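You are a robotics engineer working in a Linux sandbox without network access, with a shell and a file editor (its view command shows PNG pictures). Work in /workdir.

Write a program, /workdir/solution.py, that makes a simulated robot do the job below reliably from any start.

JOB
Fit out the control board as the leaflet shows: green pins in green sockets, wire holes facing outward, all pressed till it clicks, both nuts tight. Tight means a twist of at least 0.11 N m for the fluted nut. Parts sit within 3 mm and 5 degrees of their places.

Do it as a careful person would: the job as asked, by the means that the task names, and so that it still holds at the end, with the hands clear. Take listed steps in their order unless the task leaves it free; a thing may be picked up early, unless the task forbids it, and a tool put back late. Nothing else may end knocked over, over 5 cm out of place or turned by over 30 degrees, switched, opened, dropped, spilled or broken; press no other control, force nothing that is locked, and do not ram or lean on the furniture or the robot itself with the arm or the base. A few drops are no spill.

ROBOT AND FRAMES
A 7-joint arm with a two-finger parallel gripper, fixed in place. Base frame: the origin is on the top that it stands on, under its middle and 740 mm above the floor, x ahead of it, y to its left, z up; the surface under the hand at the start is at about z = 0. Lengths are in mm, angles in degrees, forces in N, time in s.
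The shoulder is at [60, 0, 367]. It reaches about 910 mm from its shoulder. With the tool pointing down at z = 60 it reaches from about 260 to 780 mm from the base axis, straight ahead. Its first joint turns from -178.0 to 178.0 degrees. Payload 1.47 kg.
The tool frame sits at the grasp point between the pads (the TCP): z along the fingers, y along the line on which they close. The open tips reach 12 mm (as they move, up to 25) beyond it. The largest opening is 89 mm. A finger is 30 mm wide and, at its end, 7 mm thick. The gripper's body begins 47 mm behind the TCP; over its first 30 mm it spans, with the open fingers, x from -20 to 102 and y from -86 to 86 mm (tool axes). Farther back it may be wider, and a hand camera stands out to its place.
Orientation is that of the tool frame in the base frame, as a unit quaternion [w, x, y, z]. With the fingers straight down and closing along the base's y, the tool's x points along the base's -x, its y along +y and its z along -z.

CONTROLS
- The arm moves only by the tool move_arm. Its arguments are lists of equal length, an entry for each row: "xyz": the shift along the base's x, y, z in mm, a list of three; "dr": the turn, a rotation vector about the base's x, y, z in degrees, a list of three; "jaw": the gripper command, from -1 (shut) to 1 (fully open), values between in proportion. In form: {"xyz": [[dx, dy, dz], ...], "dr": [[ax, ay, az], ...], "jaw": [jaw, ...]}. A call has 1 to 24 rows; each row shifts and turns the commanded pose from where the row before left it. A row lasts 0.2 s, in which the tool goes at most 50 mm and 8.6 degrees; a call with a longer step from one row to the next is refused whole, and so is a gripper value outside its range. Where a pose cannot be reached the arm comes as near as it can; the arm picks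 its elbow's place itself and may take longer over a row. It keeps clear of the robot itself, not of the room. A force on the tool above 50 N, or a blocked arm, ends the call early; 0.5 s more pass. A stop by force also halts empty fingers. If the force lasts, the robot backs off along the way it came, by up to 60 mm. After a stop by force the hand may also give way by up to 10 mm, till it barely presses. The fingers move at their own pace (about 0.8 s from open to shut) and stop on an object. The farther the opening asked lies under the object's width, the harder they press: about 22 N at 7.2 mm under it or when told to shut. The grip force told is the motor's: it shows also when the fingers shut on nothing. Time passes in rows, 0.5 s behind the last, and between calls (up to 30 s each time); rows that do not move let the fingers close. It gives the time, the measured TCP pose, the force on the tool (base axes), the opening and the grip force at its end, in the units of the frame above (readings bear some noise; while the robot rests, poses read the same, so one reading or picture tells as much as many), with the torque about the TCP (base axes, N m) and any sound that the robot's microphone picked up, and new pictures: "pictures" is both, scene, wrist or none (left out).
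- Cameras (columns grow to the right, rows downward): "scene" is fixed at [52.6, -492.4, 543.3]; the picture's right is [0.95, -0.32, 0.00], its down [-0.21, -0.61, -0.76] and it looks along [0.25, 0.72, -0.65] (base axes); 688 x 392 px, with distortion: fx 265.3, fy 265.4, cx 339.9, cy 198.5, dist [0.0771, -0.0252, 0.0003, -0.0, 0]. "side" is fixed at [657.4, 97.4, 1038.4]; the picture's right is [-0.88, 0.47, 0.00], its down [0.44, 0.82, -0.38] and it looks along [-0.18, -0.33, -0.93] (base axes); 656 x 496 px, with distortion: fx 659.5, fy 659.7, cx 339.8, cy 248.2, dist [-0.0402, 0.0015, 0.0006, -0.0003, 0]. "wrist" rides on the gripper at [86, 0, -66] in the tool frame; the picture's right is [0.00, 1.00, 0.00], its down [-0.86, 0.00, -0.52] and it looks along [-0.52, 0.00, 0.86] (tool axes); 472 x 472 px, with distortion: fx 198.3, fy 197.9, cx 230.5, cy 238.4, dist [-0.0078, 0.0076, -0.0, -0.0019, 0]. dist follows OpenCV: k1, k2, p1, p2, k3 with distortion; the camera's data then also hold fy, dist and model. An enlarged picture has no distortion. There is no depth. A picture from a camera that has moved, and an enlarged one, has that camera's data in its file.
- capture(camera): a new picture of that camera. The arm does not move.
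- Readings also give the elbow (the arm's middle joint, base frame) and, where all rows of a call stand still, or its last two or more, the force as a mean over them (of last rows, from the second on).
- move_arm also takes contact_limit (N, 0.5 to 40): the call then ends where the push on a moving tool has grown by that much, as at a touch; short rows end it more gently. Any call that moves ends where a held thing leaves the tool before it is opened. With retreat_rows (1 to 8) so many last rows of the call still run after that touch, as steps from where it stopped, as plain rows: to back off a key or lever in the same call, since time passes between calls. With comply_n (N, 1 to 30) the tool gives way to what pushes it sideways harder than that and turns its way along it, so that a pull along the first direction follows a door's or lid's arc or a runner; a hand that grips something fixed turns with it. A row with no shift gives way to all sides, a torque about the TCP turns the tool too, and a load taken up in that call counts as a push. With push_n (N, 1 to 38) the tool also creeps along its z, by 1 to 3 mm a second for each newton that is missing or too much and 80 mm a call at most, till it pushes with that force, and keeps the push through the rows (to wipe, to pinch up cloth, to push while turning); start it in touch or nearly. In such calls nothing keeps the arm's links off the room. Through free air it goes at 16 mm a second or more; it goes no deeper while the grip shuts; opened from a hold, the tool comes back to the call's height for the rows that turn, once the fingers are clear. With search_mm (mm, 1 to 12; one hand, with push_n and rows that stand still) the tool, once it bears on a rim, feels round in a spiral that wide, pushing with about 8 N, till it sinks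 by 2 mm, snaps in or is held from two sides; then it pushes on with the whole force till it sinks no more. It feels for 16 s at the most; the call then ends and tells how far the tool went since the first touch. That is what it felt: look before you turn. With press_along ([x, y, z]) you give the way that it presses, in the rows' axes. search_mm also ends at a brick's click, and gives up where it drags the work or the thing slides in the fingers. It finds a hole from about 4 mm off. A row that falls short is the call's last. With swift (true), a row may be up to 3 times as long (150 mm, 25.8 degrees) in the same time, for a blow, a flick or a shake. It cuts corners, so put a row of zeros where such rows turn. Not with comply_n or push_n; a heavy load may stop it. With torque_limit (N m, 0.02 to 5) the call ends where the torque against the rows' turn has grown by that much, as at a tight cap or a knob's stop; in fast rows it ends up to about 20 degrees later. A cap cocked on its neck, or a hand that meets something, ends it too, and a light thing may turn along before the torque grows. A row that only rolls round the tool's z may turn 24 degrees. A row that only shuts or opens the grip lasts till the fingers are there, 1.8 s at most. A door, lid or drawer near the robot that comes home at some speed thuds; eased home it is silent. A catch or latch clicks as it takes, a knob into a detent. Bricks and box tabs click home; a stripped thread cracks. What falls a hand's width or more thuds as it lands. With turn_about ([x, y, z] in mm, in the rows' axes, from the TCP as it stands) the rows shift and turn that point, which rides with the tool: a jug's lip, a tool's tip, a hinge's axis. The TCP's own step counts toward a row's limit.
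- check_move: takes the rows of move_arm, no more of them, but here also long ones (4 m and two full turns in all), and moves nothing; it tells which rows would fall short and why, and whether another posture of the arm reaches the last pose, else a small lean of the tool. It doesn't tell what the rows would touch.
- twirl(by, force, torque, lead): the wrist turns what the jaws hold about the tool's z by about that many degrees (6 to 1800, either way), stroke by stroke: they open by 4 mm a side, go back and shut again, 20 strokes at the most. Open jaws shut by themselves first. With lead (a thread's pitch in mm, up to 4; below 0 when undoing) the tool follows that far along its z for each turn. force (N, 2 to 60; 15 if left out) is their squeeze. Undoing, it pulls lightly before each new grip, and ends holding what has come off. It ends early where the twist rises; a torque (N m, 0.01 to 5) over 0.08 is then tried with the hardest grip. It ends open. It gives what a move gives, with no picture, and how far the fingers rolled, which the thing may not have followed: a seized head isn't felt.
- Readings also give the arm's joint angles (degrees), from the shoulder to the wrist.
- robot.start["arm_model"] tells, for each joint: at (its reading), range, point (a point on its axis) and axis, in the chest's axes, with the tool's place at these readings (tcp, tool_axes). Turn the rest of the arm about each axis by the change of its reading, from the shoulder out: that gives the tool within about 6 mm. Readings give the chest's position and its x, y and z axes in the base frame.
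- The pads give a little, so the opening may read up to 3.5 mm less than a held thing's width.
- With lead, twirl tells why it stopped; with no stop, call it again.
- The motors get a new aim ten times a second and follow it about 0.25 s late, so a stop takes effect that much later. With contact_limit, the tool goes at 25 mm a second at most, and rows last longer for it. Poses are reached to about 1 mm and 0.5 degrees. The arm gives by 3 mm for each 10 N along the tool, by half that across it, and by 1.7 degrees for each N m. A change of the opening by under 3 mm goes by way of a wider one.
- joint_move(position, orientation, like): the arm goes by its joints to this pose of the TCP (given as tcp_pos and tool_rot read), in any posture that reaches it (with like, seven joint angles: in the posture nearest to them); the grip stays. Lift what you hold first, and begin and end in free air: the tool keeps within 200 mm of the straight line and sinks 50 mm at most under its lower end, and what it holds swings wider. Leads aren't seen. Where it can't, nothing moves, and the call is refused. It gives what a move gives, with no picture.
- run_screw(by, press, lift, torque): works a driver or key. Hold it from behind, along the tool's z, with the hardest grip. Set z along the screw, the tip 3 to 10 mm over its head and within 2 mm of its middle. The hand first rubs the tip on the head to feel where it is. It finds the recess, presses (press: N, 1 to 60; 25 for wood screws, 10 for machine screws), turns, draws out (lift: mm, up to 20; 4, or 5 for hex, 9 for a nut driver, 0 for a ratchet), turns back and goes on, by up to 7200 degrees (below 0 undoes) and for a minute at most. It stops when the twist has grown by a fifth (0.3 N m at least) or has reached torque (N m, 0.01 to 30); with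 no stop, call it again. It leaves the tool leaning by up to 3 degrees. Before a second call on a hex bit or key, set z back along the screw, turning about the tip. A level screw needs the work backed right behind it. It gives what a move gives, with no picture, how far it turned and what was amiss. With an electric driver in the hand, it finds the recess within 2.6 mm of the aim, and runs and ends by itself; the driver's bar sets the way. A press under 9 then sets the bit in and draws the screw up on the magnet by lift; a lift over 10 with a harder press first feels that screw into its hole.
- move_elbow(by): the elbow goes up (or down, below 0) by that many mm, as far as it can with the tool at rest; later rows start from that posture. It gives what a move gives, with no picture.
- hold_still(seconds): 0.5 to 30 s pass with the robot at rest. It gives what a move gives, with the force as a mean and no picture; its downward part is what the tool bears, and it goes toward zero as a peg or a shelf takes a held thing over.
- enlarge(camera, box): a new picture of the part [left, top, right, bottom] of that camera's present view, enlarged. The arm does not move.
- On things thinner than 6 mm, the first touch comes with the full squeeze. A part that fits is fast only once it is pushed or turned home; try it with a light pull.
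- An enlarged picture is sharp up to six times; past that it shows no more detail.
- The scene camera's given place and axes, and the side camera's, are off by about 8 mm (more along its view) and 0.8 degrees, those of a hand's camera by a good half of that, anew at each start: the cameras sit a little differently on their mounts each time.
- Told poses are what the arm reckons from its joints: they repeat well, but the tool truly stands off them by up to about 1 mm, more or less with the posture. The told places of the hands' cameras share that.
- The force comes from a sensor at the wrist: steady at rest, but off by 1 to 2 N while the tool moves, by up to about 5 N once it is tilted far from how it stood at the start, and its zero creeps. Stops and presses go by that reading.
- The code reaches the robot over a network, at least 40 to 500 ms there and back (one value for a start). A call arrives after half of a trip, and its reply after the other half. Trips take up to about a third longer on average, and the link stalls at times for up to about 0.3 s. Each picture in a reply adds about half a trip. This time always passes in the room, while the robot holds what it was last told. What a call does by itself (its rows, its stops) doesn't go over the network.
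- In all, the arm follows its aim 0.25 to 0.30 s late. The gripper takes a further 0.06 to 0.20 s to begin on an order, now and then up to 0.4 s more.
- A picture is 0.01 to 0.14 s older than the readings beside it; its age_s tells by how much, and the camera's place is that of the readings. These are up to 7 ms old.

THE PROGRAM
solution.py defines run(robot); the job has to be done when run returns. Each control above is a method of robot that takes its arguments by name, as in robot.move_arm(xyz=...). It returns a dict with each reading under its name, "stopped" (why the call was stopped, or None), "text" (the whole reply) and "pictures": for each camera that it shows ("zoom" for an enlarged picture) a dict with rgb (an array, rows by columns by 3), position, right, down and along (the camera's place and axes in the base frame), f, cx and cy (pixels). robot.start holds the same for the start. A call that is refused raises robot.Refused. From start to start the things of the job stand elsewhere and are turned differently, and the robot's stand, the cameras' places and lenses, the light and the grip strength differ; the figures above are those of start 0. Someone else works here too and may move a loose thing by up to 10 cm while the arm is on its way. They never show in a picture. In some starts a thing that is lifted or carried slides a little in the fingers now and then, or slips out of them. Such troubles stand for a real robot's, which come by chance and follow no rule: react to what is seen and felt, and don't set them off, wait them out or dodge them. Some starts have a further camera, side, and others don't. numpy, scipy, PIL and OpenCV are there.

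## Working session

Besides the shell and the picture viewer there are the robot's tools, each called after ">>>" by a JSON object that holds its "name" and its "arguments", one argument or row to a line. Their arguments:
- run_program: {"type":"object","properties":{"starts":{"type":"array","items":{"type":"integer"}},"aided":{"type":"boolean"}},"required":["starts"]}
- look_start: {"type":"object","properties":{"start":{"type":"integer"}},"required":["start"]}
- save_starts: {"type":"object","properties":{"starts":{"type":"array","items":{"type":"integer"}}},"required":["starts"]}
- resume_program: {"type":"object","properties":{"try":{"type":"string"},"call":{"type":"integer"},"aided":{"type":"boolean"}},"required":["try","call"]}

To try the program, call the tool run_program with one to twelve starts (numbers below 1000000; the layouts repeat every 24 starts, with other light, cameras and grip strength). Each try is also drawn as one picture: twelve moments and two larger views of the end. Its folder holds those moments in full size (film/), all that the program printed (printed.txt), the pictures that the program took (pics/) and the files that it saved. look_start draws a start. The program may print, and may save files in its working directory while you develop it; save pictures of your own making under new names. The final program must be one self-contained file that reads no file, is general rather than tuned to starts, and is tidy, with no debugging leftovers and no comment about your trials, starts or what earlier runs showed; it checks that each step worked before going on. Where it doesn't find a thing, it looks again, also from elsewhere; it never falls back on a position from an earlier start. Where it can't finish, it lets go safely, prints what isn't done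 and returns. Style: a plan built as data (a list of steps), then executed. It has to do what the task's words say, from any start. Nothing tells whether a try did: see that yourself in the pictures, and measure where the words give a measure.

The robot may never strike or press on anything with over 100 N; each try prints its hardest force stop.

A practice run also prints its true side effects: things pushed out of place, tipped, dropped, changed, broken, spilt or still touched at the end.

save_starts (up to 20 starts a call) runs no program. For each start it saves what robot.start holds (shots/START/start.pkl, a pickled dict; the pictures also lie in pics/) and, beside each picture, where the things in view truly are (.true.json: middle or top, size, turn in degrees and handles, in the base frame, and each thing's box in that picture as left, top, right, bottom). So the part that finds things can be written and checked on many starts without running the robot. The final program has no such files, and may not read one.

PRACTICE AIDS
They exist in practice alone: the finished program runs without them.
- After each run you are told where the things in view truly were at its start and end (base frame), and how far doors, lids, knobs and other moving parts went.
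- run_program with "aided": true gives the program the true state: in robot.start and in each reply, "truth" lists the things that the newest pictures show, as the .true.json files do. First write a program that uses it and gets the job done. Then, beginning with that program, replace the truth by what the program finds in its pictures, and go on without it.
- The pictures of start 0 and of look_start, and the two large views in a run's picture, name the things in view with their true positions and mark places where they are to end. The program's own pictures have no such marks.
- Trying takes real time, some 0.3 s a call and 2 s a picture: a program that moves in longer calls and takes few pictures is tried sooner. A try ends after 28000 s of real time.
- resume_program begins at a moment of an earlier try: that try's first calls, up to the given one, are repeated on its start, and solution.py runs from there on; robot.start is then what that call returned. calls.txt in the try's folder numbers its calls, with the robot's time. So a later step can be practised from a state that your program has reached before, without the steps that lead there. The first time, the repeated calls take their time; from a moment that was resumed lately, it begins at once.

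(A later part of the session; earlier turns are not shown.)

```bash
cd /workdir && cat src/e_arm.py src/f_eye.py src/g_kinds.py
```

```text
# ---------------------------------------------------------------- the arm

def pose_of_reading(reading):
    w, x, y, z = reading["tool_rot"]
    pose = shift(*reading["tcp_pos"])
    pose[:3, :3] = Rotation.from_quat([x, y, z, w]).as_matrix()
    return pose


def pose_of_camera(picture):
    pose = shift(*picture["position"])
    pose[:3, :3] = Rotation.from_matrix(np.c_[picture["right"], picture["down"], picture["along"]]).as_matrix()
    return pose


def jaw_for(opening):
    return float(np.clip(2 * opening / FULL_OPENING - 1, -1, 1))


class Kinematics:
    """The arm's joints, after the model that the robot gives of itself."""

    def __init__(self, start):
        model, chest = start["arm_model"], np.array(start["chest position"])
        self.at, self.range = np.array(model["at"]), np.array(model["range"])
        self.points, self.axes = np.array(model["point"]) + chest, np.array(model["axis"])
        self.tool = shift(*(model["tcp"] + chest))
        self.tool[:3, :3] = Rotation.from_matrix(np.transpose(model["tool_axes"])).as_matrix()
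        self.foot = self.points[0] * [1, 1, 0]

    def forward(self, joints):
        """The tool's pose, and a point on each joint's axis and its direction."""
        turns = Rotation.from_rotvec(self.axes * (joints - self.at)[:, None], degrees=True).as_matrix()
        pose, points, axes = np.eye(4), [], []
        for rotation, point, axis in zip(turns, self.points, self.axes):
            points.append(apply(pose, point))
            axes.append(pose[:3, :3] @ axis)
            pose[:3, 3] += pose[:3, :3] @ (point - rotation @ point)
            pose[:3, :3] = pose[:3, :3] @ rotation
        return pose @ self.tool, np.array(points), np.array(axes)

    def refine(self, goal, joints, margin=6.0):
        """Joint angles near the given ones that put the tool at the goal, or None."""
        low, high = self.range[:, 0] + margin, self.range[:, 1] - margin
        low[3] = 14.0
        for _ in range(40):
            pose, points, axes = self.forward(joints)
            error = np.r_[goal[:3, 3] - pose[:3, 3], 4 * six_of(goal @ inv(pose))[3:]]
            if norm(error) < 0.3:
                return joints
            slope = np.r_[np.radians(np.cross(axes, pose[:3, 3] - points)).T, 4 * axes.T]
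            for _ in range(2):
                change = slope.T @ np.linalg.solve(slope @ slope.T + 0.02 * np.eye(6), error)
                slope = slope * ~((joints <= low) & (change < 0) | (joints >= high) & (change > 0))
            joints = np.clip(joints + change * min(1, 25 / max(np.abs(change).max(), 1e-9)), low, high)
        return None

    def solve(self, goal):
        """An elbow-up posture for the goal, or None."""
        wrist = apply(goal, [0, 0, -247]) - self.foot
        if norm(wrist - self.points[0] * UP) > 730:
            return None
        swing = heading(wrist)
        bend = np.interp(norm(wrist[:2]), [200, 500, 720], [160, 120, 50])
        for roll, pitch in ((0, 45), (0, -45), (80, 45), (-80, 45)):
            joints = np.array([swing, (150 - bend) * 0.6 + 10, 0, bend, roll, pitch, 0.0])
            local = inv(self.forward(joints)[0]) @ goal
            joints[6] = np.clip(heading(local[:2, 0] + [local[1, 1], -local[0, 1]]), -165, 165)
            joints = self.refine(goal, joints)
            if joints is not None and abs(joints[2]) < 70:
                return joints
        return None


class Trouble(Exception):
    """Something went wrong in a step; it may be tried again."""


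class Arm:
    """The arm and its gripper, with their latest readings."""

    def __init__(self, robot):
        self.robot, self.kinematics = robot, Kinematics(robot.start)
        self.jaw, self.sounds = jaw_for(robot.start["gripper_width"]), []
        self.note(robot.start)

    def note(self, reading):
        self.reading, self.pose, self.opening = reading, pose_of_reading(reading), reading["gripper_width"]
        self.joints, self.force = np.array(reading["joint angles"]), np.array(reading["contact_force"])
        if "heard" in reading:
            self.sounds.append(reading["heard"])
        return reading

    def rows(self, shifts, turns, **options):
        return self.note(self.robot.move_arm(xyz=np.array(shifts, float).tolist(), dr=np.array(turns, float).tolist(),
                                             jaw=[self.jaw] * len(shifts), **options))

    def wait(self, count=1, **options):
        return self.rows(np.zeros((count, 3)), np.zeros((count, 3)), **options)

    def grip(self, opening):
        self.jaw = jaw_for(opening)
        self.wait()

    def move(self, goal, pace=30.0, **options):
        """Goes straight to the goal at so many mm a row; tells why it was stopped, if it was."""
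        way, spin = goal[:3, 3] - self.pose[:3, 3], six_of(goal @ inv(self.pose))[3:]
        total = int(max(norm(way) / pace, norm(spin) / 6) + 1)
        for done in range(0, total, 23):
            parts = np.r_[np.ones(min(23, total - done)), 0][:, None] / total
            if self.rows(parts * way, parts * spin, **options)["stopped"]:
                return self.reading["stopped"]
        return None

    def settle(self, goal, within=0.2):
        """Creeps to a goal close by, against the play of the joints."""
        for _ in range(5):
            if self.move(goal, pace=8, contact_limit=4):
                return self.reading["stopped"]
            error = six_of(inv(goal) @ self.pose)
            if norm(error[:3]) < within and norm(error[3:]) < 0.4:
                break
        return None

    def swing(self, goal, joints):
        """Goes by the joints; False if the robot finds no way."""
        x, y, z, w = Rotation.from_matrix(goal[:3, :3]).as_quat()
        try:
            self.note(self.robot.joint_move(position=goal[:3, 3].tolist(), orientation=[w, x, y, z], like=joints.tolist()))
        except self.robot.Refused:
            return False
        if self.reading["stopped"]:
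            raise Trouble(f"the arm was stopped on its way: {self.reading['stopped']}")
        self.wait()
        return True


# ---------------------------------------------------------------- the hand camera

BOARD = board_body()


class Eye:
    """The hand camera, with the error of its mount as far as that has been measured."""

    def __init__(self, robot, arm):
        self.robot, self.arm, self.lens = robot, arm, robot.start["pictures"]["wrist"]
        self.mount, self.error, self.bench = inv(arm.pose) @ pose_of_camera(self.lens), np.eye(4), BENCH
        self.width = len(self.lens["rgb"])

    def camera(self, tool):
        return tool @ self.mount @ self.error

    def enlarge(self, centre, half):
        half = np.clip(half, self.width / 12, self.width / 2 - 1)
        centre = np.clip(centre, half, self.width - half)
        picture = self.robot.enlarge(camera="wrist", box=np.r_[centre - half, centre + half].tolist())["pictures"]["zoom"]
        return View(picture, pose_of_camera(picture) @ self.error, self.bench)

    def whole_view(self):
        return self.enlarge(np.full(2, self.width / 2), self.width)

    def hand_mask(self, view):
        mask = np.zeros(view.size[::-1], np.uint8)
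        for low, high in hand_boxes(self.arm.opening - 4, self.arm.opening + 4)[:-4]:
            corners = view.project(apply(self.arm.pose, list(product(*zip(low, high)))))
            cv2.fillConvexPoly(mask, cv2.convexHull(corners.astype(np.int32)), 1)
        return cv2.dilate(mask, np.ones((15, 15))) > 0

    def look(self, point, radius):
        """An enlarged picture of what lies within a radius of a point."""
        x, y, depth = apply(inv(self.camera(self.arm.pose)), point)
        scale = self.lens["f"] / max(depth, 20.0)
        return self.enlarge(np.array([self.lens["cx"] + scale * x, self.lens["cy"] + scale * y]), scale * radius)


def solve_mount(sightings, board):
    """The camera's error and the board's pose that best explain sightings of the board and of the fingers.

    A sighting holds the camera as told, the camera as used, the body, its fit, and its pose if that is known.
    """
    def misfits(unknowns):
        terms = [unknowns / [6, 6, 8, 0.6, 0.6, 0.6, 30, 30, 0.7, 0.1, 0.1, 10]]
        for told, used, body, fit, known in sightings:
            due = used @ inv(told @ motion(unknowns[:6])) @ (board @ motion(unknowns[6:]) if known is None else known)
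            misfit = np.r_[apply(due, body.middle) - apply(fit.pose, body.middle), six_of(due @ inv(fit.pose))[3:]]
            play = np.repeat([0.35, 0.08] if known is None else [0.15, 0.2], 3)
            spread = inv(fit.information + 1e-6 * np.eye(6)) + np.diag(play ** 2)
            terms.append(np.linalg.solve(np.linalg.cholesky(spread), misfit))
        return np.concatenate(terms)

    best = least_squares(misfits, np.zeros(12), loss="soft_l1").x
    return motion(best[:6]), board @ motion(best[6:])


# ---------------------------------------------------------------- kinds of part, and how they can be held

BENCH_TOP = 0.5
FINGER_PLAY = 7.0
SIDE_STEPS = np.arange(-20.0, 21.0)

# Two opposite faces: the turn of their normal from the part's y, their distance, and their extent.
Pinch = namedtuple("Pinch", "angle width breadth bottom top")
# The deepest useful pose of the tool in the part's frame, the face's square millimetres in the tool's
# x and z, and the room that the part itself leaves the hand.
Grip = namedtuple("Grip", "tool width boxes face room")


def room_ahead(tool, boxes, points, floor, steps=SIDE_STEPS, behind=0.0):
    """How far the hand may go along its z (below 0: must draw back), for each step along its x.

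    points: x, y, z and the margin to keep from each. behind: so much of the way there must be free too.
    """
    up = tool[2, :3]
    height = (np.where(up > 0, boxes[:, 0], boxes[:, 1]) @ up).min() + tool[2, 3] - floor
    room = (height + steps * up[0]) / max(-up[2], 0.05)
    local = np.c_[apply(inv(tool), points[:, :3]), points[:, 3]]
    x, y, z, margin = local[(np.abs(local[:, :3] - [25, 0, -160]) < [130, 115, 205]).all(1)].T
    for low, high in boxes:
        near = (y + margin > low[1]) & (y - margin < high[1]) & (z + margin > low[2] - behind) & (z - margin < high[2])
        if near.any():
            inside = np.abs(x[near, None] - steps - (low[0] + high[0]) / 2) < (high[0] - low[0]) / 2 + margin[near, None]
            room = np.minimum(room, np.where(inside, (z - margin - high[2])[near, None], np.inf).min(0))
    return room


def with_margin(points, margin):
    return np.c_[points, np.full(len(points), margin)]


def grips_at(body, pinch, stride):
    across, along = np.arange(0.5 - pinch.breadth / 2, pinch.breadth / 2), np.arange(pinch.top - 0.5, pinch.bottom, -1)
    face = apply(turn(z=pinch.angle), [(x, 0, z) for x in across for z in along])
    boxes, grips = hand_boxes(pinch.width, pinch.width + FINGER_PLAY), []
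    for pitch in range(-180, 180, stride):
        tool = shift(*face.mean(0)) @ turn(z=pinch.angle) @ turn(y=pitch) @ TOOL_DOWN
        depths = apply(inv(tool), face)[:, 2]
        tool = tool @ shift(z=min(depths.max() + 4, depths.min() + 18) - tip_reach(pinch.width))
        room = room_ahead(tool, boxes, with_margin(body.outline, 0.7), -1e6)
        grips.append(Grip(tool, pinch.width, boxes, apply(inv(tool), face)[:, ::2], np.minimum(room, 0)))
    return grips


def resting_poses(body, symmetries):
    """The different ways in which a body can lie on the bench, the most upright first."""
    weight = np.average(body.centres, axis=0, weights=[solid.volume for solid in body.solids])
    planes = np.unique(ConvexHull(body.points).equations.round(4) + 0.0, axis=0)
    normals, heights = planes[:, :3], -(planes[:, :3] @ weight + planes[:, 3])
    nudged = [normals @ turn(*nudge)[:3, :3] for nudge in np.r_[6 * np.eye(3), -6 * np.eye(3)]]
    steady = np.all([(tilted @ normals.T / heights).argmax(1) == np.arange(len(planes)) for tilted in nudged], axis=0)
    downs = []
    for down in sorted(normals[steady], key=lambda n: (n[2], -abs(n[0]))):
        if all(angle_between(down, alike[:3, :3] @ other) > 17 for other in downs for alike in symmetries):
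            downs.append(down)
    poses = []
    for down in downs:
        pose = turn(y=180 - angle_between(down, UP)) @ turn(z=-heading(down))
        middle, lowest = apply(pose, body.middle), apply(pose, body.points)[:, 2].min()
        poses.append(shift(-middle[0], -middle[1], BENCH_TOP - lowest) @ pose)
    return poses


class Kind:
    """A kind of part. folds: how often a turn repeats it. lean: how far the hand may lean when fitting it."""

    def __init__(self, name, body, colours, pinches, folds=1, lean=30, two_ended=False, stride=15, firm=26):
        self.name, self.body, self.colours, self.lean = name, body, [COLOUR_NAMES.index(c) for c in colours], lean
        self.firm = firm
        self.symmetries = [turn(z=360 * k / folds) for k in range(folds)]
        angles = sorted({(360 * k // folds + half) % 360 for k in range(folds) for half in (0, 180)})
        self.grips = [g for pinch in pinches for a in angles for g in grips_at(body, pinch._replace(angle=pinch.angle + a), stride)]
        if two_ended:
            self.symmetries += [alike @ turned_about(body.middle, y=180) for alike in self.symmetries]
        self.rests = resting_poses(body, self.symmetries)


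DRIVER_PINCHES = [Pinch(0, 13.9, 9, 10.2, 22), Pinch(90, 8.9, 14, 10.2, 22), Pinch(0, 20.4, 16, 8.2, 10.2), Pinch(90, 16.7, 20, 8.2, 10.2)]
TERMINAL_PINCHES = [Pinch(0, 11.9, 14, 8.5, 22.5), Pinch(90, 15.4, 11, 8.5, 22.5)]
AXIS_DRIVER = Kind("axis driver", driver_body("purple"), ["purple"], DRIVER_PINCHES)
EXTRUDER_DRIVER = Kind("extruder driver", driver_body("red"), ["red"], DRIVER_PINCHES)
GREEN_TERMINAL = Kind("green terminal block", terminal_body("green"), ["green"], TERMINAL_PINCHES)
ORANGE_TERMINAL = Kind("orange terminal block", terminal_body("orange"), ["orange"], TERMINAL_PINCHES)
BLUE_FUSE = Kind("blue fuse", fuse_body("blue"), ["blue"], [Pinch(0, 18.8, 5, 7, 19)], folds=2, stride=5, firm=17)
RED_FUSE = Kind("red fuse", fuse_body("red"), ["red"], [Pinch(0, 18.8, 5, 7, 19)], folds=2, stride=5, firm=17)
RADIO = Kind("radio module", radio_body(), ["white", "metal"], [Pinch(0, 24.9, 16, 8.2, 10.2), Pinch(90, 16.6, 20, 7.2, 10.2)])
SPACER = Kind("spacer", spacer_body(), ["yellow"], [Pinch(0, 14, 5, 0, 31.6)], folds=12, two_ended=True)
BRACKET = Kind("fan bracket", bracket_body(), ["lime"], [Pinch(0, 45.8, 20, 0, 8)], folds=2, lean=15)
NUT = Kind("fluted nut", nut_body(), ["black"], [Pinch(0, 20.7, 6, 0, 11)], folds=10, lean=0)
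FAN = Kind("fan", fan_body(), ["black", "yellow"], [Pinch(0, 40, 20, 0, 10)], folds=4, lean=15)
```

```bash
cd /workdir && cat src/h_room.py
```

```text
# ---------------------------------------------------------------- what stands on the bench, and ways past it

LIFT, DRAW_BACK = 20.0, 70.0


class Thing:
    """A loose part and its pose."""

    def __init__(self, kind, pose):
        self.kind, self.pose = kind, pose

    def middle(self):
        return apply(self.pose, self.kind.body.middle)


class Room:
    """All that is known to take up space: the board, the parts, tall furniture and low clutter."""

    def __init__(self, kinematics):
        self.kinematics, self.board, self.loose, self.lost, self.fitted = kinematics, None, [], [], []
        self.clutter, self.bare = np.zeros((0, 3)), np.zeros((0, 3))
        self.set_tall(np.zeros((0, 3)))

    def set_tall(self, points):
        column = [apply(turn(z=a), [55, 0, z]) + self.kinematics.foot for a in range(0, 360, 20) for z in range(120, 440, 20)]
        self.tall = np.r_[points, column]
        self.tall_tree = KDTree(self.tall)

    def board_scene(self):
        return [] if self.board is None else [(BOARD, self.board)] + [(kind.body, self.board @ seat) for kind, seat in self.fitted]

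    def scene(self, without=None):
        return self.board_scene() + [(thing.kind.body, thing.pose) for thing in self.loose if thing is not without]

    def obstacles(self, without=None):
        fixed = [with_margin(apply(pose, body.outline), 0.8) for body, pose in self.board_scene()]
        loose = [with_margin(apply(t.pose, t.kind.body.outline), 2.5) for t in self.loose if t is not without]
        return np.concatenate(fixed + loose + [with_margin(self.clutter, 1.5), with_margin(self.tall, 11)])

    def spare_spots(self, without=None):
        """A few roomy places within easy reach, where a part can be set down."""
        reach = norm((self.bare - self.kinematics.foot)[:, :2], axis=1)
        places = self.bare[(reach > 380) & (reach < 590)]
        if not len(places):
            return []
        space = KDTree(self.obstacles(without)[:, :2]).query(places[:, :2])[0]
        merit = np.minimum(space, 90) - 0.05 * norm(places - self.board[:3, 3], axis=1)
        spots = []
        for k in np.argsort(-merit):
            if space[k] > 35 and len(spots) < 3 and all(norm(places[k] - spot) > 70 for spot in spots):
                spots.append(places[k] * [1, 1, 0])
        return spots

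    def arm_is_clear(self, joints):
        points = self.kinematics.forward(joints)[1]
        links = np.concatenate([np.linspace(points[a], points[b], 8) for a, b in ((3, 4), (5, 6))])
        return links[:, 2].min() > 75 and self.tall_tree.query(links)[0].min() > 68

    def posture(self, *tools):
        """Joint angles for the last pose, if the arm reaches all of them in turn and stays clear."""
        joints = None
        for tool in tools:
            joints = self.kinematics.solve(tool) if joints is None else self.kinematics.refine(tool, joints)
            if joints is None or not self.arm_is_clear(joints):
                return None
        return joints

    def way_is_clear(self, start, end, boxes, points, extra):
        """Whether hand and arm stay clear while the joints turn evenly; midway by an extra margin."""
        ends = np.array([self.kinematics.forward(joints)[0][:3, 3] for joints in (start, end)])
        for joints in np.linspace(start, end, int(np.abs(end - start).max() / 3) + 3)[1:-1]:
            tool = self.kinematics.forward(joints)[0]
            margin = min(extra, 0.2 * norm(ends - tool[:3, 3], axis=1).min()) - 0.5
            if room_ahead(tool, boxes, points + [0, 0, 0, margin], 15, np.zeros(1))[0] < 0 or not self.arm_is_clear(joints):
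                return False
        return True


def hover_over(tool):
    return shift(z=LIFT) @ tool @ shift(z=-DRAW_BACK)


class Stand:
    """A pose that a part has or is to have, with the cost of each grip that is possible there."""

    def __init__(self, kind, pose, floor, lean, points, foot, onward=None):
        self.kind, self.pose, self.floor, self.onward, self.rooms = kind, pose, floor, onward, {}
        self.points = points[norm(points[:, :3] - pose[:3, 3], axis=1) < 420]
        tools = pose @ np.array([grip.tool for grip in kind.grips])
        leans = np.degrees(np.arccos(np.clip(-tools[:, 2, 2], -1, 1)))
        outward = (pose[:3, 3] - foot)[:2] / norm((pose[:3, 3] - foot)[:2])
        costs = 0.6 * (leans / 30) ** 2 + 0.15 * (1 + tools[:, :2, 1] @ [outward[1], -outward[0]])
        self.costs = {k: costs[k] for k in np.flatnonzero((leans < lean + 4) & (np.abs(tools[:, 2, 1]) < 0.3))}

    def room(self, k):
        if k not in self.rooms:
            grip = self.kind.grips[k]
            self.rooms[k] = room_ahead(self.pose @ grip.tool, grip.boxes, self.points, self.floor + 0.6, behind=DRAW_BACK)
        return self.rooms[k]


# Carrying a part from where it is to a goal: the tool's pose in the part's frame, and the area held.
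Carry = namedtuple("Carry", "cost key tool width area goal")


def firmest_hold(grip, room):
    """The step along x and the depth at which the pads hold most of the face, and that area."""
    pad_end = np.maximum(room, -40) + tip_reach(grip.width) - 1.4
    inside = np.minimum(15 - np.abs(grip.face[:, :1] - SIDE_STEPS), pad_end - grip.face[:, 1:])
    areas = np.clip(inside + 0.5, 0, 1).sum(0)
    best = (areas * (1 - 0.004 * np.abs(SIDE_STEPS))).argmax()
    return grip.tool @ shift(SIDE_STEPS[best], 0, room[best]), areas[best]


class Planner:
    """Chooses how to take a part to its seat, with the pads on at least so many mm²: in one go, or by way of a spare spot."""

    def __init__(self, room, thing, offers, barred, least):
        self.room, self.kind, self.barred, self.least = room, thing.kind, barred, least
        self.points, self.spots, self.stages = room.obstacles(thing), room.spare_spots(thing), {}
        self.start = self.stand(thing.pose, apply(thing.pose, self.kind.body.points)[:, 2].min())
        self.seats = [self.stand(room.board @ offer @ alike, room.board[2, 3] + PCB_TOP, self.kind.lean)
                      for offer in offers for alike in self.kind.symmetries]

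    def stand(self, pose, floor, lean=60, onward=None):
        return Stand(self.kind, pose, floor, lean, self.points, self.room.kinematics.foot, onward)

    def best_carry(self, start, goals):
        pairs = sorted((cost + goal.costs[k], n, k) for n, goal in enumerate(goals) for k, cost in start.costs.items() if k in goal.costs)
        best, limit, hopeless = None, np.inf, set(self.barred if start is self.start else ())
        for cost, n, k in pairs:
            grip, goal = self.kind.grips[k], goals[n]
            if cost + 25 / len(grip.face) >= limit or k in hopeless:
                continue
            room = np.minimum(grip.room, start.room(k))
            if firmest_hold(grip, room)[1] < self.least:
                hopeless.add(k)
                continue
            tool, area = firmest_hold(grip, np.minimum(room, goal.room(k)))
            if area < self.least or cost + 25 / area >= limit:
                continue
            if not self.reaches(start.pose @ tool):
                hopeless.add(k)
            elif self.reaches(goal.pose @ tool) and (goal.onward is None or goal.onward(goal)):
                best = Carry(cost + 25 / area, k, tool, grip.width, area, goal)
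                limit = best.cost - 0.1
        return best

    def reaches(self, tool):
        return self.room.posture(shift(z=-3) @ tool, hover_over(tool)) is not None

    def staged(self, rest):
        """Stands at the spare spots for one way of lying; each tells whether the part gets on from there."""
        if rest not in self.stages:
            onward = cache(lambda stand: self.next_carry(stand, rest) is not None)
            self.stages[rest] = [self.stand(shift(*spot) @ turn(z=yaw) @ self.kind.rests[rest], BENCH_TOP, onward=onward)
                                 for spot in self.spots for yaw in range(0, 360, 30)]
        return self.stages[rest]

    def next_carry(self, start, rests):
        """The first carry on the way to the seat; it may set the part down in so many of its rests."""
        carry = self.best_carry(start, self.seats)
        for rest in range(rests):
            carry = carry or self.best_carry(start, self.staged(rest))
        return carry

    def first_carry(self):
        down = self.start.pose[2, :3]
        gaps = [min(angle_between(down, alike[:3, :3] @ rest[2, :3]) for alike in self.kind.symmetries) for rest in self.kind.rests]
        return self.next_carry(self.start, int(np.argmin(gaps)) + 1)
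```

```bash
cd /workdir && cat src/i_scout.py
```

```text
# ---------------------------------------------------------------- looking round

def stereo_points(first, second, hand):
    """Points in space, and their colours, from two views taken side by side."""
    baseline = second.camera[:3, 3] - first.camera[:3, 3]
    right = baseline / norm(baseline)
    down = np.cross(first.camera[:3, 2] + second.camera[:3, 2], right)
    axes = np.c_[right, down / norm(down), np.cross(right, down / norm(down))]
    span, (width, height) = 128, first.size
    rays = np.dstack([*((np.mgrid[-span:width, 0:height].T - first.size / 2) / first.f).transpose(2, 0, 1), np.ones((height, width + span))]) @ axes.T
    images, masks = [], []
    for view in (first, second):
        pixels = view.project(view.camera[:3, 3] + 500 * rays)
        images.append(np.clip(view.sample(pixels) * 120, 0, 255).astype(np.uint8))
        masks.append(view.shows(pixels, 4) & ~view.lookup(hand, pixels))
    matcher = cv2.StereoSGBM_create(0, span, 5, 600, 2400, 1, 0, 15, 150, 1, cv2.STEREO_SGBM_MODE_HH)
    disparity = matcher.compute(*images) / 16
    rows, columns = np.nonzero((disparity > 8) & masks[0])
    both = masks[1][rows, np.maximum(columns - disparity[rows, columns].astype(int), 0)]
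    rows, columns = rows[both], columns[both]
    points = first.camera[:3, 3] + rays[rows, columns] * first.f * norm(baseline) / disparity[rows, columns, None]
    return points, images[0][rows, columns] / 120 - 0.05


def solid_part(points, cell=10.0):
    """The cells that many points fall in and that hang together in large lumps."""
    cells, counts = np.unique(np.rint(points / cell).astype(int), axis=0, return_counts=True)
    cells = cells[counts >= 3]
    grid = np.zeros(np.ptp(cells, axis=0) + 1, bool)
    index = tuple((cells - cells.min(0)).T)
    grid[index] = True
    lumps = ndimage.label(grid, np.ones((3, 3, 3)))[0][index]
    return cells[np.bincount(lumps)[lumps] > 40] * cell


def blobs(view, mask, least, most, height):
    """Place and area of the patches of a mask whose area in mm² is within bounds; large ones first."""
    closed = cv2.morphologyEx(mask.astype(np.uint8), cv2.MORPH_CLOSE, np.ones((3, 3)))
    _, _, stats, centres = cv2.connectedComponentsWithStats(closed)
    places = view.on_level(centres, height)[1:]
    areas = stats[1:, cv2.CC_STAT_AREA] * (view.depth(places) / view.f) ** 2
    return [(places[k], areas[k]) for k in np.argsort(-areas) if least < areas[k] < most]


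def ring(centre, radius):
    around = np.radians(np.arange(0, 360, 15))
    return centre + radius * np.c_[np.cos(around), np.sin(around), 0 * around]


def silhouette(scene, view, margin=0):
    """The pixels that the bodies of a scene may cover."""
    mask = np.zeros(view.size[::-1], np.uint8)
    for body, pose in scene:
        if view.depth(apply(pose, body.points)).min() > 20:
            cv2.fillConvexPoly(mask, cv2.convexHull(view.project(apply(pose, body.points)).astype(np.int32)), 1)
    return cv2.dilate(mask, np.ones((2 * margin + 1,) * 2)) > 0


def is_within(body, pose, points, margin):
    local = apply(inv(pose), points)
    return ((local > body.low - margin) & (local < body.high + margin)).all(1)


def is_convincing(sighting):
    return sighting.quality + 0.3 * sighting.agreement > 0.6 and sighting.agreement > 0.12


class Scout:
    """Moves the hand about, maps the bench and finds the board and the parts."""

    def __init__(self, arm, eye, room):
        self.arm, self.eye, self.room, self.pairs, self.tiles, self.level = arm, eye, room, {}, {}, None
        self.bearing = heading(arm.pose[:3, 3] - arm.kinematics.foot)

    def station(self, bearing, outer):
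        radius, lean = (450, 25) if outer else (370, 0)
        return shift(*self.arm.kinematics.foot) @ turn(z=bearing) @ shift(radius, 0, 345) @ turn(z=180) @ turn(y=lean) @ TOOL_DOWN

    def viewpoint(self, target, yaw, lean, distance):
        tool = turn(z=yaw) @ turn(y=lean) @ TOOL_DOWN
        return shift(*(target - apply(tool @ self.eye.mount, [0, 0, distance]))) @ tool

    def stations(self):
        return [(self.bearing + a, True) for a in (-50, -25, 0, 25, 50)] + [(self.bearing + a, False) for a in (45, 15, -15, -45)]

    def travel(self, goal, joints=None, load=None):
        """Takes the hand to a pose in free air, over higher ground where the direct way is not clear."""
        arm, room = self.arm, self.room
        joints = room.posture(goal) if joints is None else joints
        if joints is None:
            raise Trouble("the hand can't get there")
        boxes, points = hand_boxes(arm.opening, arm.opening), room.obstacles()
        boxes = boxes if load is None else np.r_[boxes, [[load.min(0), load.max(0)]]]
        raised = [shift(z=np.clip(260 - pose[2, 3], 0, 110)) @ pose for pose in (arm.pose, goal)]
        up, down = [(pose, arm.kinematics.refine(pose, near)) for pose, near in zip(raised, (arm.joints, joints))]
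        high = [(pose, room.posture(pose)) for pose in (self.station(self.bearing, False) @ shift(z=60), self.station(self.bearing, False))]
        detours = [[], [up], [down], [up, down]] + [way for top in high for way in ([top], [up, top], [top, down], [up, top, down])]
        for extra, detour in product((22, 6), detours):
            legs = detour + [(goal, joints)]
            postures = [arm.joints] + [posture for _, posture in legs]
            if all(p is not None for p in postures) and all(room.way_is_clear(a, b, boxes, points, extra) for a, b in zip(postures, postures[1:])):
                if all(arm.swing(*leg) for leg in legs):
                    return
                if norm(arm.joints - postures[0]) > 1:
                    break
        raise Trouble("no clear way was found")

    def take_pair(self, bearing, outer):
        views = []
        for aside in (-3.5, 3.5):
            self.travel(self.station(bearing + aside, outer))
            views.append(self.eye.whole_view())
        self.pairs[bearing, outer] = views, self.eye.hand_mask(views[1]), self.eye.error
        return views[1]

    def map_tall_things(self):
        found = []
        for views, hand, error in self.pairs.values():
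            found.append(stereo_points(*[view.moved(inv(error) @ self.eye.error) for view in views], hand)[0])
        points = np.concatenate(found)
        self.level = solid_part(points[np.abs(points[:, 2]) < 10] * [1, 1, 0])
        points = points[(points[:, 2] > 28) & (norm(points - self.arm.kinematics.foot, axis=1) < 1050)]
        for body, pose in self.room.scene():
            points = points[~is_within(body, pose, points, 22)]
        self.room.set_tall(solid_part(points))

    def learn_bench_colour(self, views, hand):
        points, colours = stereo_points(*views, hand)
        level = colours[np.abs(points[:, 2]) < 22]
        if len(level) > 5000:
            self.eye.bench = np.median(level, axis=0) * views[0].bench
        return len(level) > 5000

    def spot_board(self):
        view = self.eye.whole_view()
        for place, _ in blobs(view, colour_evidence(view.image)[..., COLOUR_NAMES.index("pcb")] > 0.3, 2500, 30000, PCB_TOP):
            sighting = search(BOARD, [np.eye(4)], self.eye.look(place, 165), place, 70, self.room.scene(), sag=8)
            if sighting.quality > 0.45 and sighting.agreement > 0.4:
                return sighting.pose
        return None

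    def find_board(self):
        self.room.board = None
        for aside in (0, 30, -30, 60, -60, 90, -90, 15, -15, 45, -45):
            place = (self.bearing + aside, True)
            try:
                self.take_pair(*place)
            except Trouble:
                continue
            if self.learn_bench_colour(*self.pairs[place][:2]):
                pose = self.spot_board()
                if pose is not None:
                    self.room.board = pose
                    return
        raise Trouble("the control board was not found")

    def calibrate(self):
        """Measures how the camera sits on the hand, from the board seen from several sides and from the fingers."""
        arm, eye, room = self.arm, self.eye, self.room
        flat = shift(*room.board[:2, 3]) @ turn(z=heading(room.board[:, 0]))
        target, sightings = apply(flat, [0, -15, PCB_TOP]), []

        def add(body, pose, view, leeway, slack, known):
            sighting = sight(body, pose, view, leeway, slack=slack)
            fit = fit_pose(body, sighting.pose, view, leeway, reaches=(4, 3))
            if fit.quality > (0.58 if known is None else 0.42):
                sightings.append((view.camera @ inv(eye.error), view.camera, body, fit, known))
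                eye.error, room.board = solve_mount(sightings, flat)

        for yaw, lean in ((180, 25), (215, 0), (260, 0), (300, 0), (180, 0), (140, 0), (100, 0), (60, 0)):
            tool = self.viewpoint(target, self.bearing + yaw, lean, 300)
            if room_ahead(tool, hand_boxes(FULL_OPENING, FULL_OPENING), room.obstacles() + [0, 0, 0, 20], 0, np.zeros(1))[0] >= 0:
                try:
                    self.travel(tool)
                except Trouble:
                    continue
                add(BOARD, room.board, eye.look(target, 105), [8, 8, 8, 1, 1, 1.5], 12 if len(sightings) < 3 else 5, None)
        if len(sightings) < 3:
            raise Trouble("the board was not seen clearly from enough sides")
        self.travel(self.station(self.bearing + 15, True))
        for opening in (45, 30, 18):
            arm.grip(opening)
            add(fingers_body(arm.opening), arm.pose, eye.look(apply(arm.pose, [8, 0, 10]), opening / 2 + 20), [2, 2, 2, 0.3, 0.3, 0.3], 2.5, arm.pose)
        arm.grip(FULL_OPENING)

    def hunt(self, wanted, place, any_rest):
        """Looks from one station for parts of the wanted kinds; a kind is struck off as it is found."""
        self.travel(self.station(*place))
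        width = self.eye.width
        view = self.eye.enlarge(width * np.array([0.5, 0.29 if place[1] else 0.38]), width / 4)
        self.tiles[place] = view, self.pick_out(wanted, view, any_rest)

    def pick_out(self, wanted, view, any_rest):
        """Takes a closer look at each patch of a wanted colour on the bench; gives the mask of bare bench."""
        evidence, hidden = colour_evidence(view.image), self.eye.hand_mask(view)
        bare = ~hidden & (evidence[..., 1:].max(-1) < 0.25)
        hidden |= silhouette(self.room.board_scene(), view)
        for kind in list(dict.fromkeys(wanted)):
            body, mask = kind.body, (evidence[..., kind.colours].max(-1) > 0.3) & ~hidden
            for spot, area in blobs(view, mask, 0.15 * body.radius ** 2, 4 * body.radius ** 2, body.middle[2] / 2):
                known = any(is_within(t.kind.body, t.pose, [spot], 4)[0] for t in self.room.loose if t.kind is not BRACKET or kind is BRACKET)
                if kind in wanted and not known and view.lookup(bare, view.project(ring(spot, 0.75 * np.sqrt(area) + 9))).mean() > 0.3:
                    close = self.eye.look(spot, 1.4 * body.radius + 10)
                    others = [(fingers_body(self.arm.opening), self.arm.pose)] + self.room.scene()
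                    sighting = search(body, kind.rests if any_rest else kind.rests[:1], close, spot, 0.5 * body.radius + 5, others)
                    if is_convincing(sighting):
                        self.room.loose.append(Thing(kind, sighting.pose))
                        wanted.remove(kind)
        return bare

    def map_clutter(self):
        """Sorts the bench into bare places and those where something unknown lies."""
        grid = np.mgrid[-900:900:3.0, -900:900:3.0, 3:4].reshape(3, -1).T + self.arm.kinematics.foot
        seen, bare = np.zeros((2, len(grid)), bool)
        for view, mask in self.tiles.values():
            pixels = view.project(grid)
            shown = view.shows(pixels) & (view.depth(grid) > 50)
            seen[shown] |= ~view.lookup(silhouette(self.room.scene(), view, 3), pixels[shown])
            bare[shown] |= view.lookup(mask, pixels[shown])
        unknown = (seen & ~bare).reshape(600, 600)
        unknown = ndimage.binary_opening(unknown, np.ones((2, 2))) & ~ndimage.binary_erosion(unknown, iterations=5)
        unknown, bare = grid[unknown.ravel()], thinned(grid[bare], 15)
        for body, pose in self.room.scene():
            unknown = unknown[~is_within(body, pose, unknown, 6)]
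        self.room.clutter = thinned(unknown, 4) + 7 * UP
        tree = KDTree(self.level)
        self.room.bare = bare[np.all([tree.query(bare + offset)[0] < 20 for offset in ring(0, 45)[::3]], axis=0)]

    def seek(self, wanted, near):
        """Looks again for parts: first round a place, then from every station, however they may lie."""
        for yaw in (180, 220, 140, 260, 100):
            try:
                self.travel(self.viewpoint(near, heading(near - self.arm.kinematics.foot) + yaw, 15, 360))
            except Trouble:
                continue
            view = self.eye.look(near, 160)
            for any_rest in (False, True):
                self.pick_out(wanted, view, any_rest)
            break
        for place in self.stations():
            if wanted:
                self.hunt(wanted, place, True)

    def survey(self, kinds):
        self.arm.move(shift(z=max(0.0, 380 - self.arm.pose[2, 3])) @ self.arm.pose)
        self.find_board()
        self.bearing = heading(self.room.board[:3, 3] - self.arm.kinematics.foot)
        for place in self.stations():
            self.take_pair(*place)
        self.map_tall_things()
        self.calibrate()
        self.map_tall_things()
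        wanted = list(kinds)
        for place in self.stations():
            self.hunt(wanted, place, False)
        self.map_tall_things()
        self.map_clutter()
        return wanted
```

```bash
cd /workdir && cat src/j_hand.py src/k_fit.py src/l_plan.py
```

```text
# ---------------------------------------------------------------- picking up and setting down

SQUEEZE = 8.0
ON_BENCH, IN_HAND = [3, 3, 0.3, 0.3, 0.3, 4], [2.5, 0.4, 2.5, 1, 4, 1]


class Hold:
    """A part in the fingers: its pose in the tool frame, and where the camera makes it out to be."""

    def __init__(self, thing, width, pose, seen):
        self.thing, self.body, self.width, self.pose, self.seen = thing, thing.kind.body, width, pose, seen

    def tool_for(self, pose):
        return pose @ inv(self.pose)


class Hand:
    """Takes parts from the bench and moves them about, by sight and touch."""

    def __init__(self, robot):
        self.arm = Arm(robot)
        self.eye, self.room = Eye(robot, self.arm), Room(self.arm.kinematics)
        self.scout, self.hold = Scout(self.arm, self.eye, self.room), None

    def scene(self, without=None):
        return [(fingers_body(self.arm.opening), self.arm.pose)] + self.room.scene(without)

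    def look_at(self, body, pose):
        return self.eye.look(apply(pose, body.middle), 1.15 * body.radius + 5)

    def hover(self, tool):
        joints = self.room.posture(tool, hover_over(tool))
        if joints is None:
            raise Trouble("the place is out of reach")
        self.scout.travel(hover_over(tool), joints, self.hold and apply(self.hold.pose, self.hold.body.points))

    def feel_way(self, goal):
        if self.arm.move(goal, pace=5, contact_limit=4) or self.arm.settle(goal):
            raise Trouble(f"the hand was stopped: {self.arm.reading['stopped']}")

    def lower(self, height, force):
        """Goes down gently to a height of the TCP; True if it met that force on the way."""
        return self.arm.move(shift(z=height - self.arm.pose[2, 3]) @ self.arm.pose, pace=0.8, contact_limit=force) is not None

    def look_again(self, thing, slack):
        body = thing.kind.body
        sighting = sight(body, thing.pose, self.look_at(body, thing.pose), ON_BENCH, self.scene(thing), slack)
        if not is_convincing(sighting):
            self.room.loose.remove(thing)
            self.room.lost.append(thing)
            raise Trouble(f"the {thing.kind.name} is not where it was seen")
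        thing.pose = sighting.pose

    def pick_up(self, thing, carry):
        arm, body = self.arm, thing.kind.body
        self.hover(thing.pose @ carry.tool)
        arm.grip(carry.width + FINGER_PLAY)
        self.look_again(thing, 4)
        self.feel_way(thing.pose @ carry.tool @ shift(z=-28))
        self.look_again(thing, 2)
        goal = thing.pose @ carry.tool
        self.feel_way(shift(z=3) @ goal)
        lowest = apply(goal, fingers_body(carry.width).points)[:, 2].min() - apply(thing.pose, body.points)[:, 2].min()
        if self.lower(goal[2, 3] - (2.5 if lowest < 1.5 else 0), 2.5):
            arm.move(shift(z=0.2 + tip_reach(carry.width) - tip_reach(arm.opening)) @ arm.pose)
        arm.grip(carry.width - SQUEEZE)
        if abs(arm.opening - carry.width) > 2:
            raise Trouble(f"the fingers closed to {arm.opening:.0f} mm, not on the {thing.kind.name}")
        centred = carry.tool @ motion(six_of(inv(goal) @ arm.pose) * [1, 0, 1, 0, 1, 0])
        view, others = self.look_at(body, thing.pose), self.scene(thing)
        standing = sight(body, arm.pose @ inv(centred), view, [1.5, 1.5, 0.03, 0.1, 0.1, 1.5], others, 1.5)
        seen = sight(body, standing.pose, view, IN_HAND, others, 0.8, arm.pose)
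        self.room.loose.remove(thing)
        self.hold = Hold(thing, arm.opening, inv(arm.pose) @ standing.pose, inv(arm.pose) @ seen.pose)
        lifted = hover_over(arm.pose)
        if arm.move(shift(z=LIFT) @ arm.pose, pace=8) or arm.move(lifted, pace=15) or not self.is_holding():
            raise Trouble(f"the {thing.kind.name} did not come up with the hand")

    def is_holding(self):
        return self.hold is not None and self.arm.opening > self.hold.width - 0.75 * SQUEEZE

    def check_hold(self):
        """Looks how the part sits in the fingers, and follows it if it has slid."""
        arm, hold = self.arm, self.hold
        if not self.is_holding():
            raise Trouble(f"the {hold.thing.kind.name} has slipped out of the fingers")
        before = arm.pose @ hold.seen
        view, others = self.look_at(hold.body, before), self.scene()
        best = sight(hold.body, before, view, IN_HAND, others, 2, arm.pose)
        if self.drift(view, before, best.pose) < 0.4 and is_convincing(best):
            return
        middle = apply(hold.seen, hold.body.middle)
        for sag, pitch in product((0, 3, 6), (0, -15, 15, -30, 30)):
            guess = shift(z=-sag) @ arm.pose @ turned_about(middle, y=pitch) @ hold.seen
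            other = sight(hold.body, guess, view, [3, 0.4, 3, 1, 8, 1], others, 3, arm.pose)
            best = max(best, other, key=lambda s: s.quality + 0.3 * s.agreement)
        if not is_convincing(best):
            raise Trouble(f"the {hold.thing.kind.name} can't be made out in the fingers")
        seen = inv(arm.pose) @ best.pose
        hold.pose, hold.seen = seen @ inv(hold.seen) @ hold.pose, seen

    def drift(self, view, before, after):
        """How far the held part has moved across the picture, in mm."""
        points = [apply(pose, self.hold.body.points) for pose in (before, after)]
        return (norm(view.project(points[0]) - view.project(points[1]), axis=1) * view.depth(points[0]) / view.f).mean()

    def let_go(self):
        """Opens the fingers and draws the hand back; gives the pose in which the part was left."""
        pose = self.arm.pose @ self.hold.pose
        self.arm.grip(self.hold.width + FINGER_PLAY)
        self.hold = None
        self.draw_back()
        return pose

    def draw_back(self):
        away = hover_over(self.arm.pose)
        self.arm.move(self.arm.pose @ shift(z=-25), pace=8)
        self.arm.move(away)

    def set_down(self, pose):
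        thing = self.hold.thing
        self.hover(self.hold.tool_for(pose))
        self.check_hold()
        goal = self.hold.tool_for(pose)
        self.feel_way(shift(z=LIFT) @ goal)
        self.feel_way(shift(z=4) @ goal)
        self.lower(goal[2, 3] - 3, 2.5)
        self.let_go()
        thing.pose = pose
        self.room.loose.append(thing)
        self.look_again(thing, 4)


# ---------------------------------------------------------------- fitting parts

# seat: the part's pose on the board. rise: how far above that it first meets its socket or stud.
# offers: the poses up to which the fingers must be able to bring it.
Step = namedtuple("Step", "name kind seat rise finish offers")
TIGHT = 0.15


class Fitter(Hand):
    """Carries out the steps of the plan, and tries again where one goes wrong."""

    def check_board(self, point, radius, slack):
        room, hold = self.room, self.hold
        others = self.scene()[:1] + room.scene()[1:] + ([(hold.body, self.arm.pose @ hold.pose)] if hold else [])
        flat = shift(*room.board[:2, 3]) @ turn(z=heading(room.board[:, 0]))
        sighting = sight(BOARD, flat, self.eye.look(point, radius), [2, 2, 1, 0.15, 0.15, 0.7], others, slack)
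        if sighting.quality < 0.35 or sighting.agreement < 0.4:
            raise Trouble("the board is not where it was seen")
        room.board = sighting.pose

    def line_up(self, step, offer):
        """Brings the held part to just above its place; gives the height of the TCP when it is home."""
        above = shift(z=step.seat[2, 3] + step.rise - apply(offer, self.hold.body.points)[:, 2].min()) @ offer
        for gap in (None, 6):
            if gap:
                self.feel_way(self.hold.tool_for(self.room.board @ shift(z=gap) @ above))
            self.check_hold()
            self.check_board(apply(self.room.board @ above, [0, 0, 0]), max(55, step.kind.body.radius + 10), 2 if gap else 5)
        self.feel_way(self.hold.tool_for(self.room.board @ shift(z=2) @ above))
        return self.arm.pose[2, 3] - 2 - step.rise

    def start_in(self, step, offer, force):
        """Lowers the held part into its socket or onto its stud, feeling round if it lands on the rim."""
        arm = self.arm
        home = self.line_up(step, offer)
        arm.sounds.clear()
        self.lower(home - 5, force)
        if not arm.sounds and arm.pose[2, 3] - home > step.rise - 2:
            arm.wait(4, push_n=force, search_mm=3, press_along=[0, 0, -1])
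            self.lower(home - 5, force / 2)
        if not arm.sounds and arm.pose[2, 3] - home > step.rise - 2:
            raise Trouble("the part found no way in")

    def click_in(self, step, offer):
        self.start_in(step, offer, 9)
        self.let_go()
        if not self.arm.sounds:
            self.press_home(step)

    def press_home(self, step):
        """Presses on the part's top with the closed fingertips."""
        arm, room, body = self.arm, self.room, step.kind.body
        opening = max(0.0, 2 * body.high[:2].min() - 16)
        top = room.board @ step.seat @ shift(z=body.high[2] + tip_reach(opening))
        tools = [top @ turn(z=yaw) @ TOOL_DOWN for yaw in (0, 180, 90, 270)]
        tools = [tool for tool in tools if room.posture(tool, hover_over(tool)) is not None
                 and room_ahead(tool, hand_boxes(opening, opening), room.obstacles(), 0, np.zeros(1), DRAW_BACK)[0] > -0.3]
        if not tools:
            raise Trouble("there is no room to press the part")
        tool = min(tools, key=lambda tool: norm(six_of(inv(arm.pose) @ tool)[3:]))
        arm.grip(opening)
        self.hover(tool)
        self.feel_way(shift(z=step.rise + 2) @ tool)
        self.lower(tool[2, 3] - 7, 14)
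        self.draw_back()
        if not arm.sounds:
            raise Trouble("no click was heard")

    def slip_on(self, step, offer):
        self.start_in(step, offer, 5)
        self.let_go()

    def screw_on(self, step, offer):
        arm = self.arm
        home = self.line_up(step, offer)
        self.lower(home, 3)
        for _ in range(4):
            arm.note(arm.robot.twirl(by=900, force=15, torque=TIGHT, lead=0.8))
            if arm.reading["stopped"]:
                break
        self.let_go()

    def check_fitted(self, step):
        body, pose = step.kind.body, self.room.board @ step.seat
        self.check_board(apply(pose, [0, 0, 0]), max(55, body.radius + 10), 2)
        pose = self.room.board @ step.seat
        sighting = sight(body, pose, self.look_at(body, pose), [0.3, 0.3, 2, 1, 1, 1], self.scene())
        if sighting.quality + 0.3 * sighting.agreement < 0.5:
            raise Trouble("the part is not seen in its place")

    def choose(self, step, barred):
        things = [thing for thing in self.room.loose if thing.kind is step.kind]
        things.sort(key=lambda thing: abs(norm(thing.middle() - self.arm.kinematics.foot) - 500))
        for thing, least in product(things, (step.kind.firm, 11)):
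            carry = Planner(self.room, thing, step.offers, barred, least).first_carry()
            if carry:
                return thing, carry
        raise Trouble(f"no way was found to take a {step.kind.name}")

    def attempt(self, step, barred):
        for _ in range(5):
            thing, carry = self.choose(step, barred)
            goal = inv(self.room.board) @ carry.goal.pose
            self.pick_up(thing, carry)
            if carry.goal.onward is None:
                self.hover(self.hold.tool_for(carry.goal.pose))
                step.finish(self, step, goal)
                self.check_fitted(step)
                self.room.fitted.append((step.kind, step.seat))
                return
            self.set_down(carry.goal.pose)
        raise Trouble("the part could not be brought into a fit grip")

    def recover(self):
        hold = self.hold
        if self.is_holding():
            self.arm.move(shift(z=60) @ self.arm.pose, pace=10)
            self.set_down(hold.thing.pose)
        else:
            self.hold = None
            self.arm.grip(self.arm.opening + FINGER_PLAY)
            self.draw_back()
            if hold:
                self.room.lost.append(Thing(hold.thing.kind, self.arm.pose * [1, 1, 1, 1]))
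        for thing in self.room.lost[:]:
            self.room.lost.remove(thing)
            self.scout.seek([thing.kind], thing.middle() * [1, 1, 0])

    def carry_out(self, step):
        for _ in range(2):
            try:
                self.attempt(step, ())
                return True
            except Trouble as trouble:
                print(f"{step.name}: {trouble}")
            try:
                self.recover()
            except Trouble as trouble:
                print(f"{step.name}: {trouble}")
        return False


# ---------------------------------------------------------------- the plan

def step(name, kind, place, height, rise, finish, offers=(np.eye(4),)):
    seat = shift(*place, height)
    return Step(name, kind, seat, rise, finish, [seat @ offer for offer in offers])


def module(name, kind, socket):
    return step(name, kind, socket, SOCKET_TOP - 6.1, 6.1, Fitter.click_in)


def terminal(name, kind, socket):
    return step(name, kind, socket, POCKET_TOP - 8, 8, Fitter.click_in)


def fuse(name, kind, socket):
    return step(name, kind, socket, POCKET_TOP - 6.7, 6.7, Fitter.click_in, [shift(z=3) @ turn(y=a) for a in (-6, 6)])


BRACKET_MIDDLE, SPACER_TOP = np.mean(STUDS, axis=0), PCB_TOP + 31.8
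BRACKET_TOP = SPACER_TOP + 8
PLAN = [
    module("driver in X", AXIS_DRIVER, DRIVER_SOCKETS[0]),
    module("driver in Y", AXIS_DRIVER, DRIVER_SOCKETS[1]),
    module("driver in Z", AXIS_DRIVER, DRIVER_SOCKETS[2]),
    module("driver in E0", EXTRUDER_DRIVER, DRIVER_SOCKETS[3]),
    module("driver in E1", EXTRUDER_DRIVER, DRIVER_SOCKETS[4]),
    terminal("terminal block in IN", GREEN_TERMINAL, TERMINAL_SOCKETS[0]),
    terminal("terminal block in BED", GREEN_TERMINAL, TERMINAL_SOCKETS[1]),
    terminal("terminal block in HOT", ORANGE_TERMINAL, TERMINAL_SOCKETS[2]),
    fuse("fuse in 15A", BLUE_FUSE, FUSE_SOCKETS[0]),
    fuse("fuse in 10A", RED_FUSE, FUSE_SOCKETS[1]),
    module("radio module", RADIO, RADIO_SOCKET),
    step("first spacer", SPACER, STUDS[0], PCB_TOP, STUD_TOP - PCB_TOP, Fitter.slip_on),
    step("second spacer", SPACER, STUDS[1], PCB_TOP, STUD_TOP - PCB_TOP, Fitter.slip_on),
    step("fan bracket", BRACKET, BRACKET_MIDDLE, SPACER_TOP, STUD_TOP - SPACER_TOP, Fitter.slip_on),
    step("first nut", NUT, STUDS[0], BRACKET_TOP, STUD_TOP - BRACKET_TOP, Fitter.screw_on),
    step("second nut", NUT, STUDS[1], BRACKET_TOP, STUD_TOP - BRACKET_TOP, Fitter.screw_on),
    step("fan", FAN, BRACKET_MIDDLE, BRACKET_TOP, 5, Fitter.click_in),
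]


def run(robot):
    fitter = Fitter(robot)
    fitter.scout.survey([step.kind for step in PLAN])
    for step in PLAN:
        if not fitter.carry_out(step):
            print("not done:", step.name)
```

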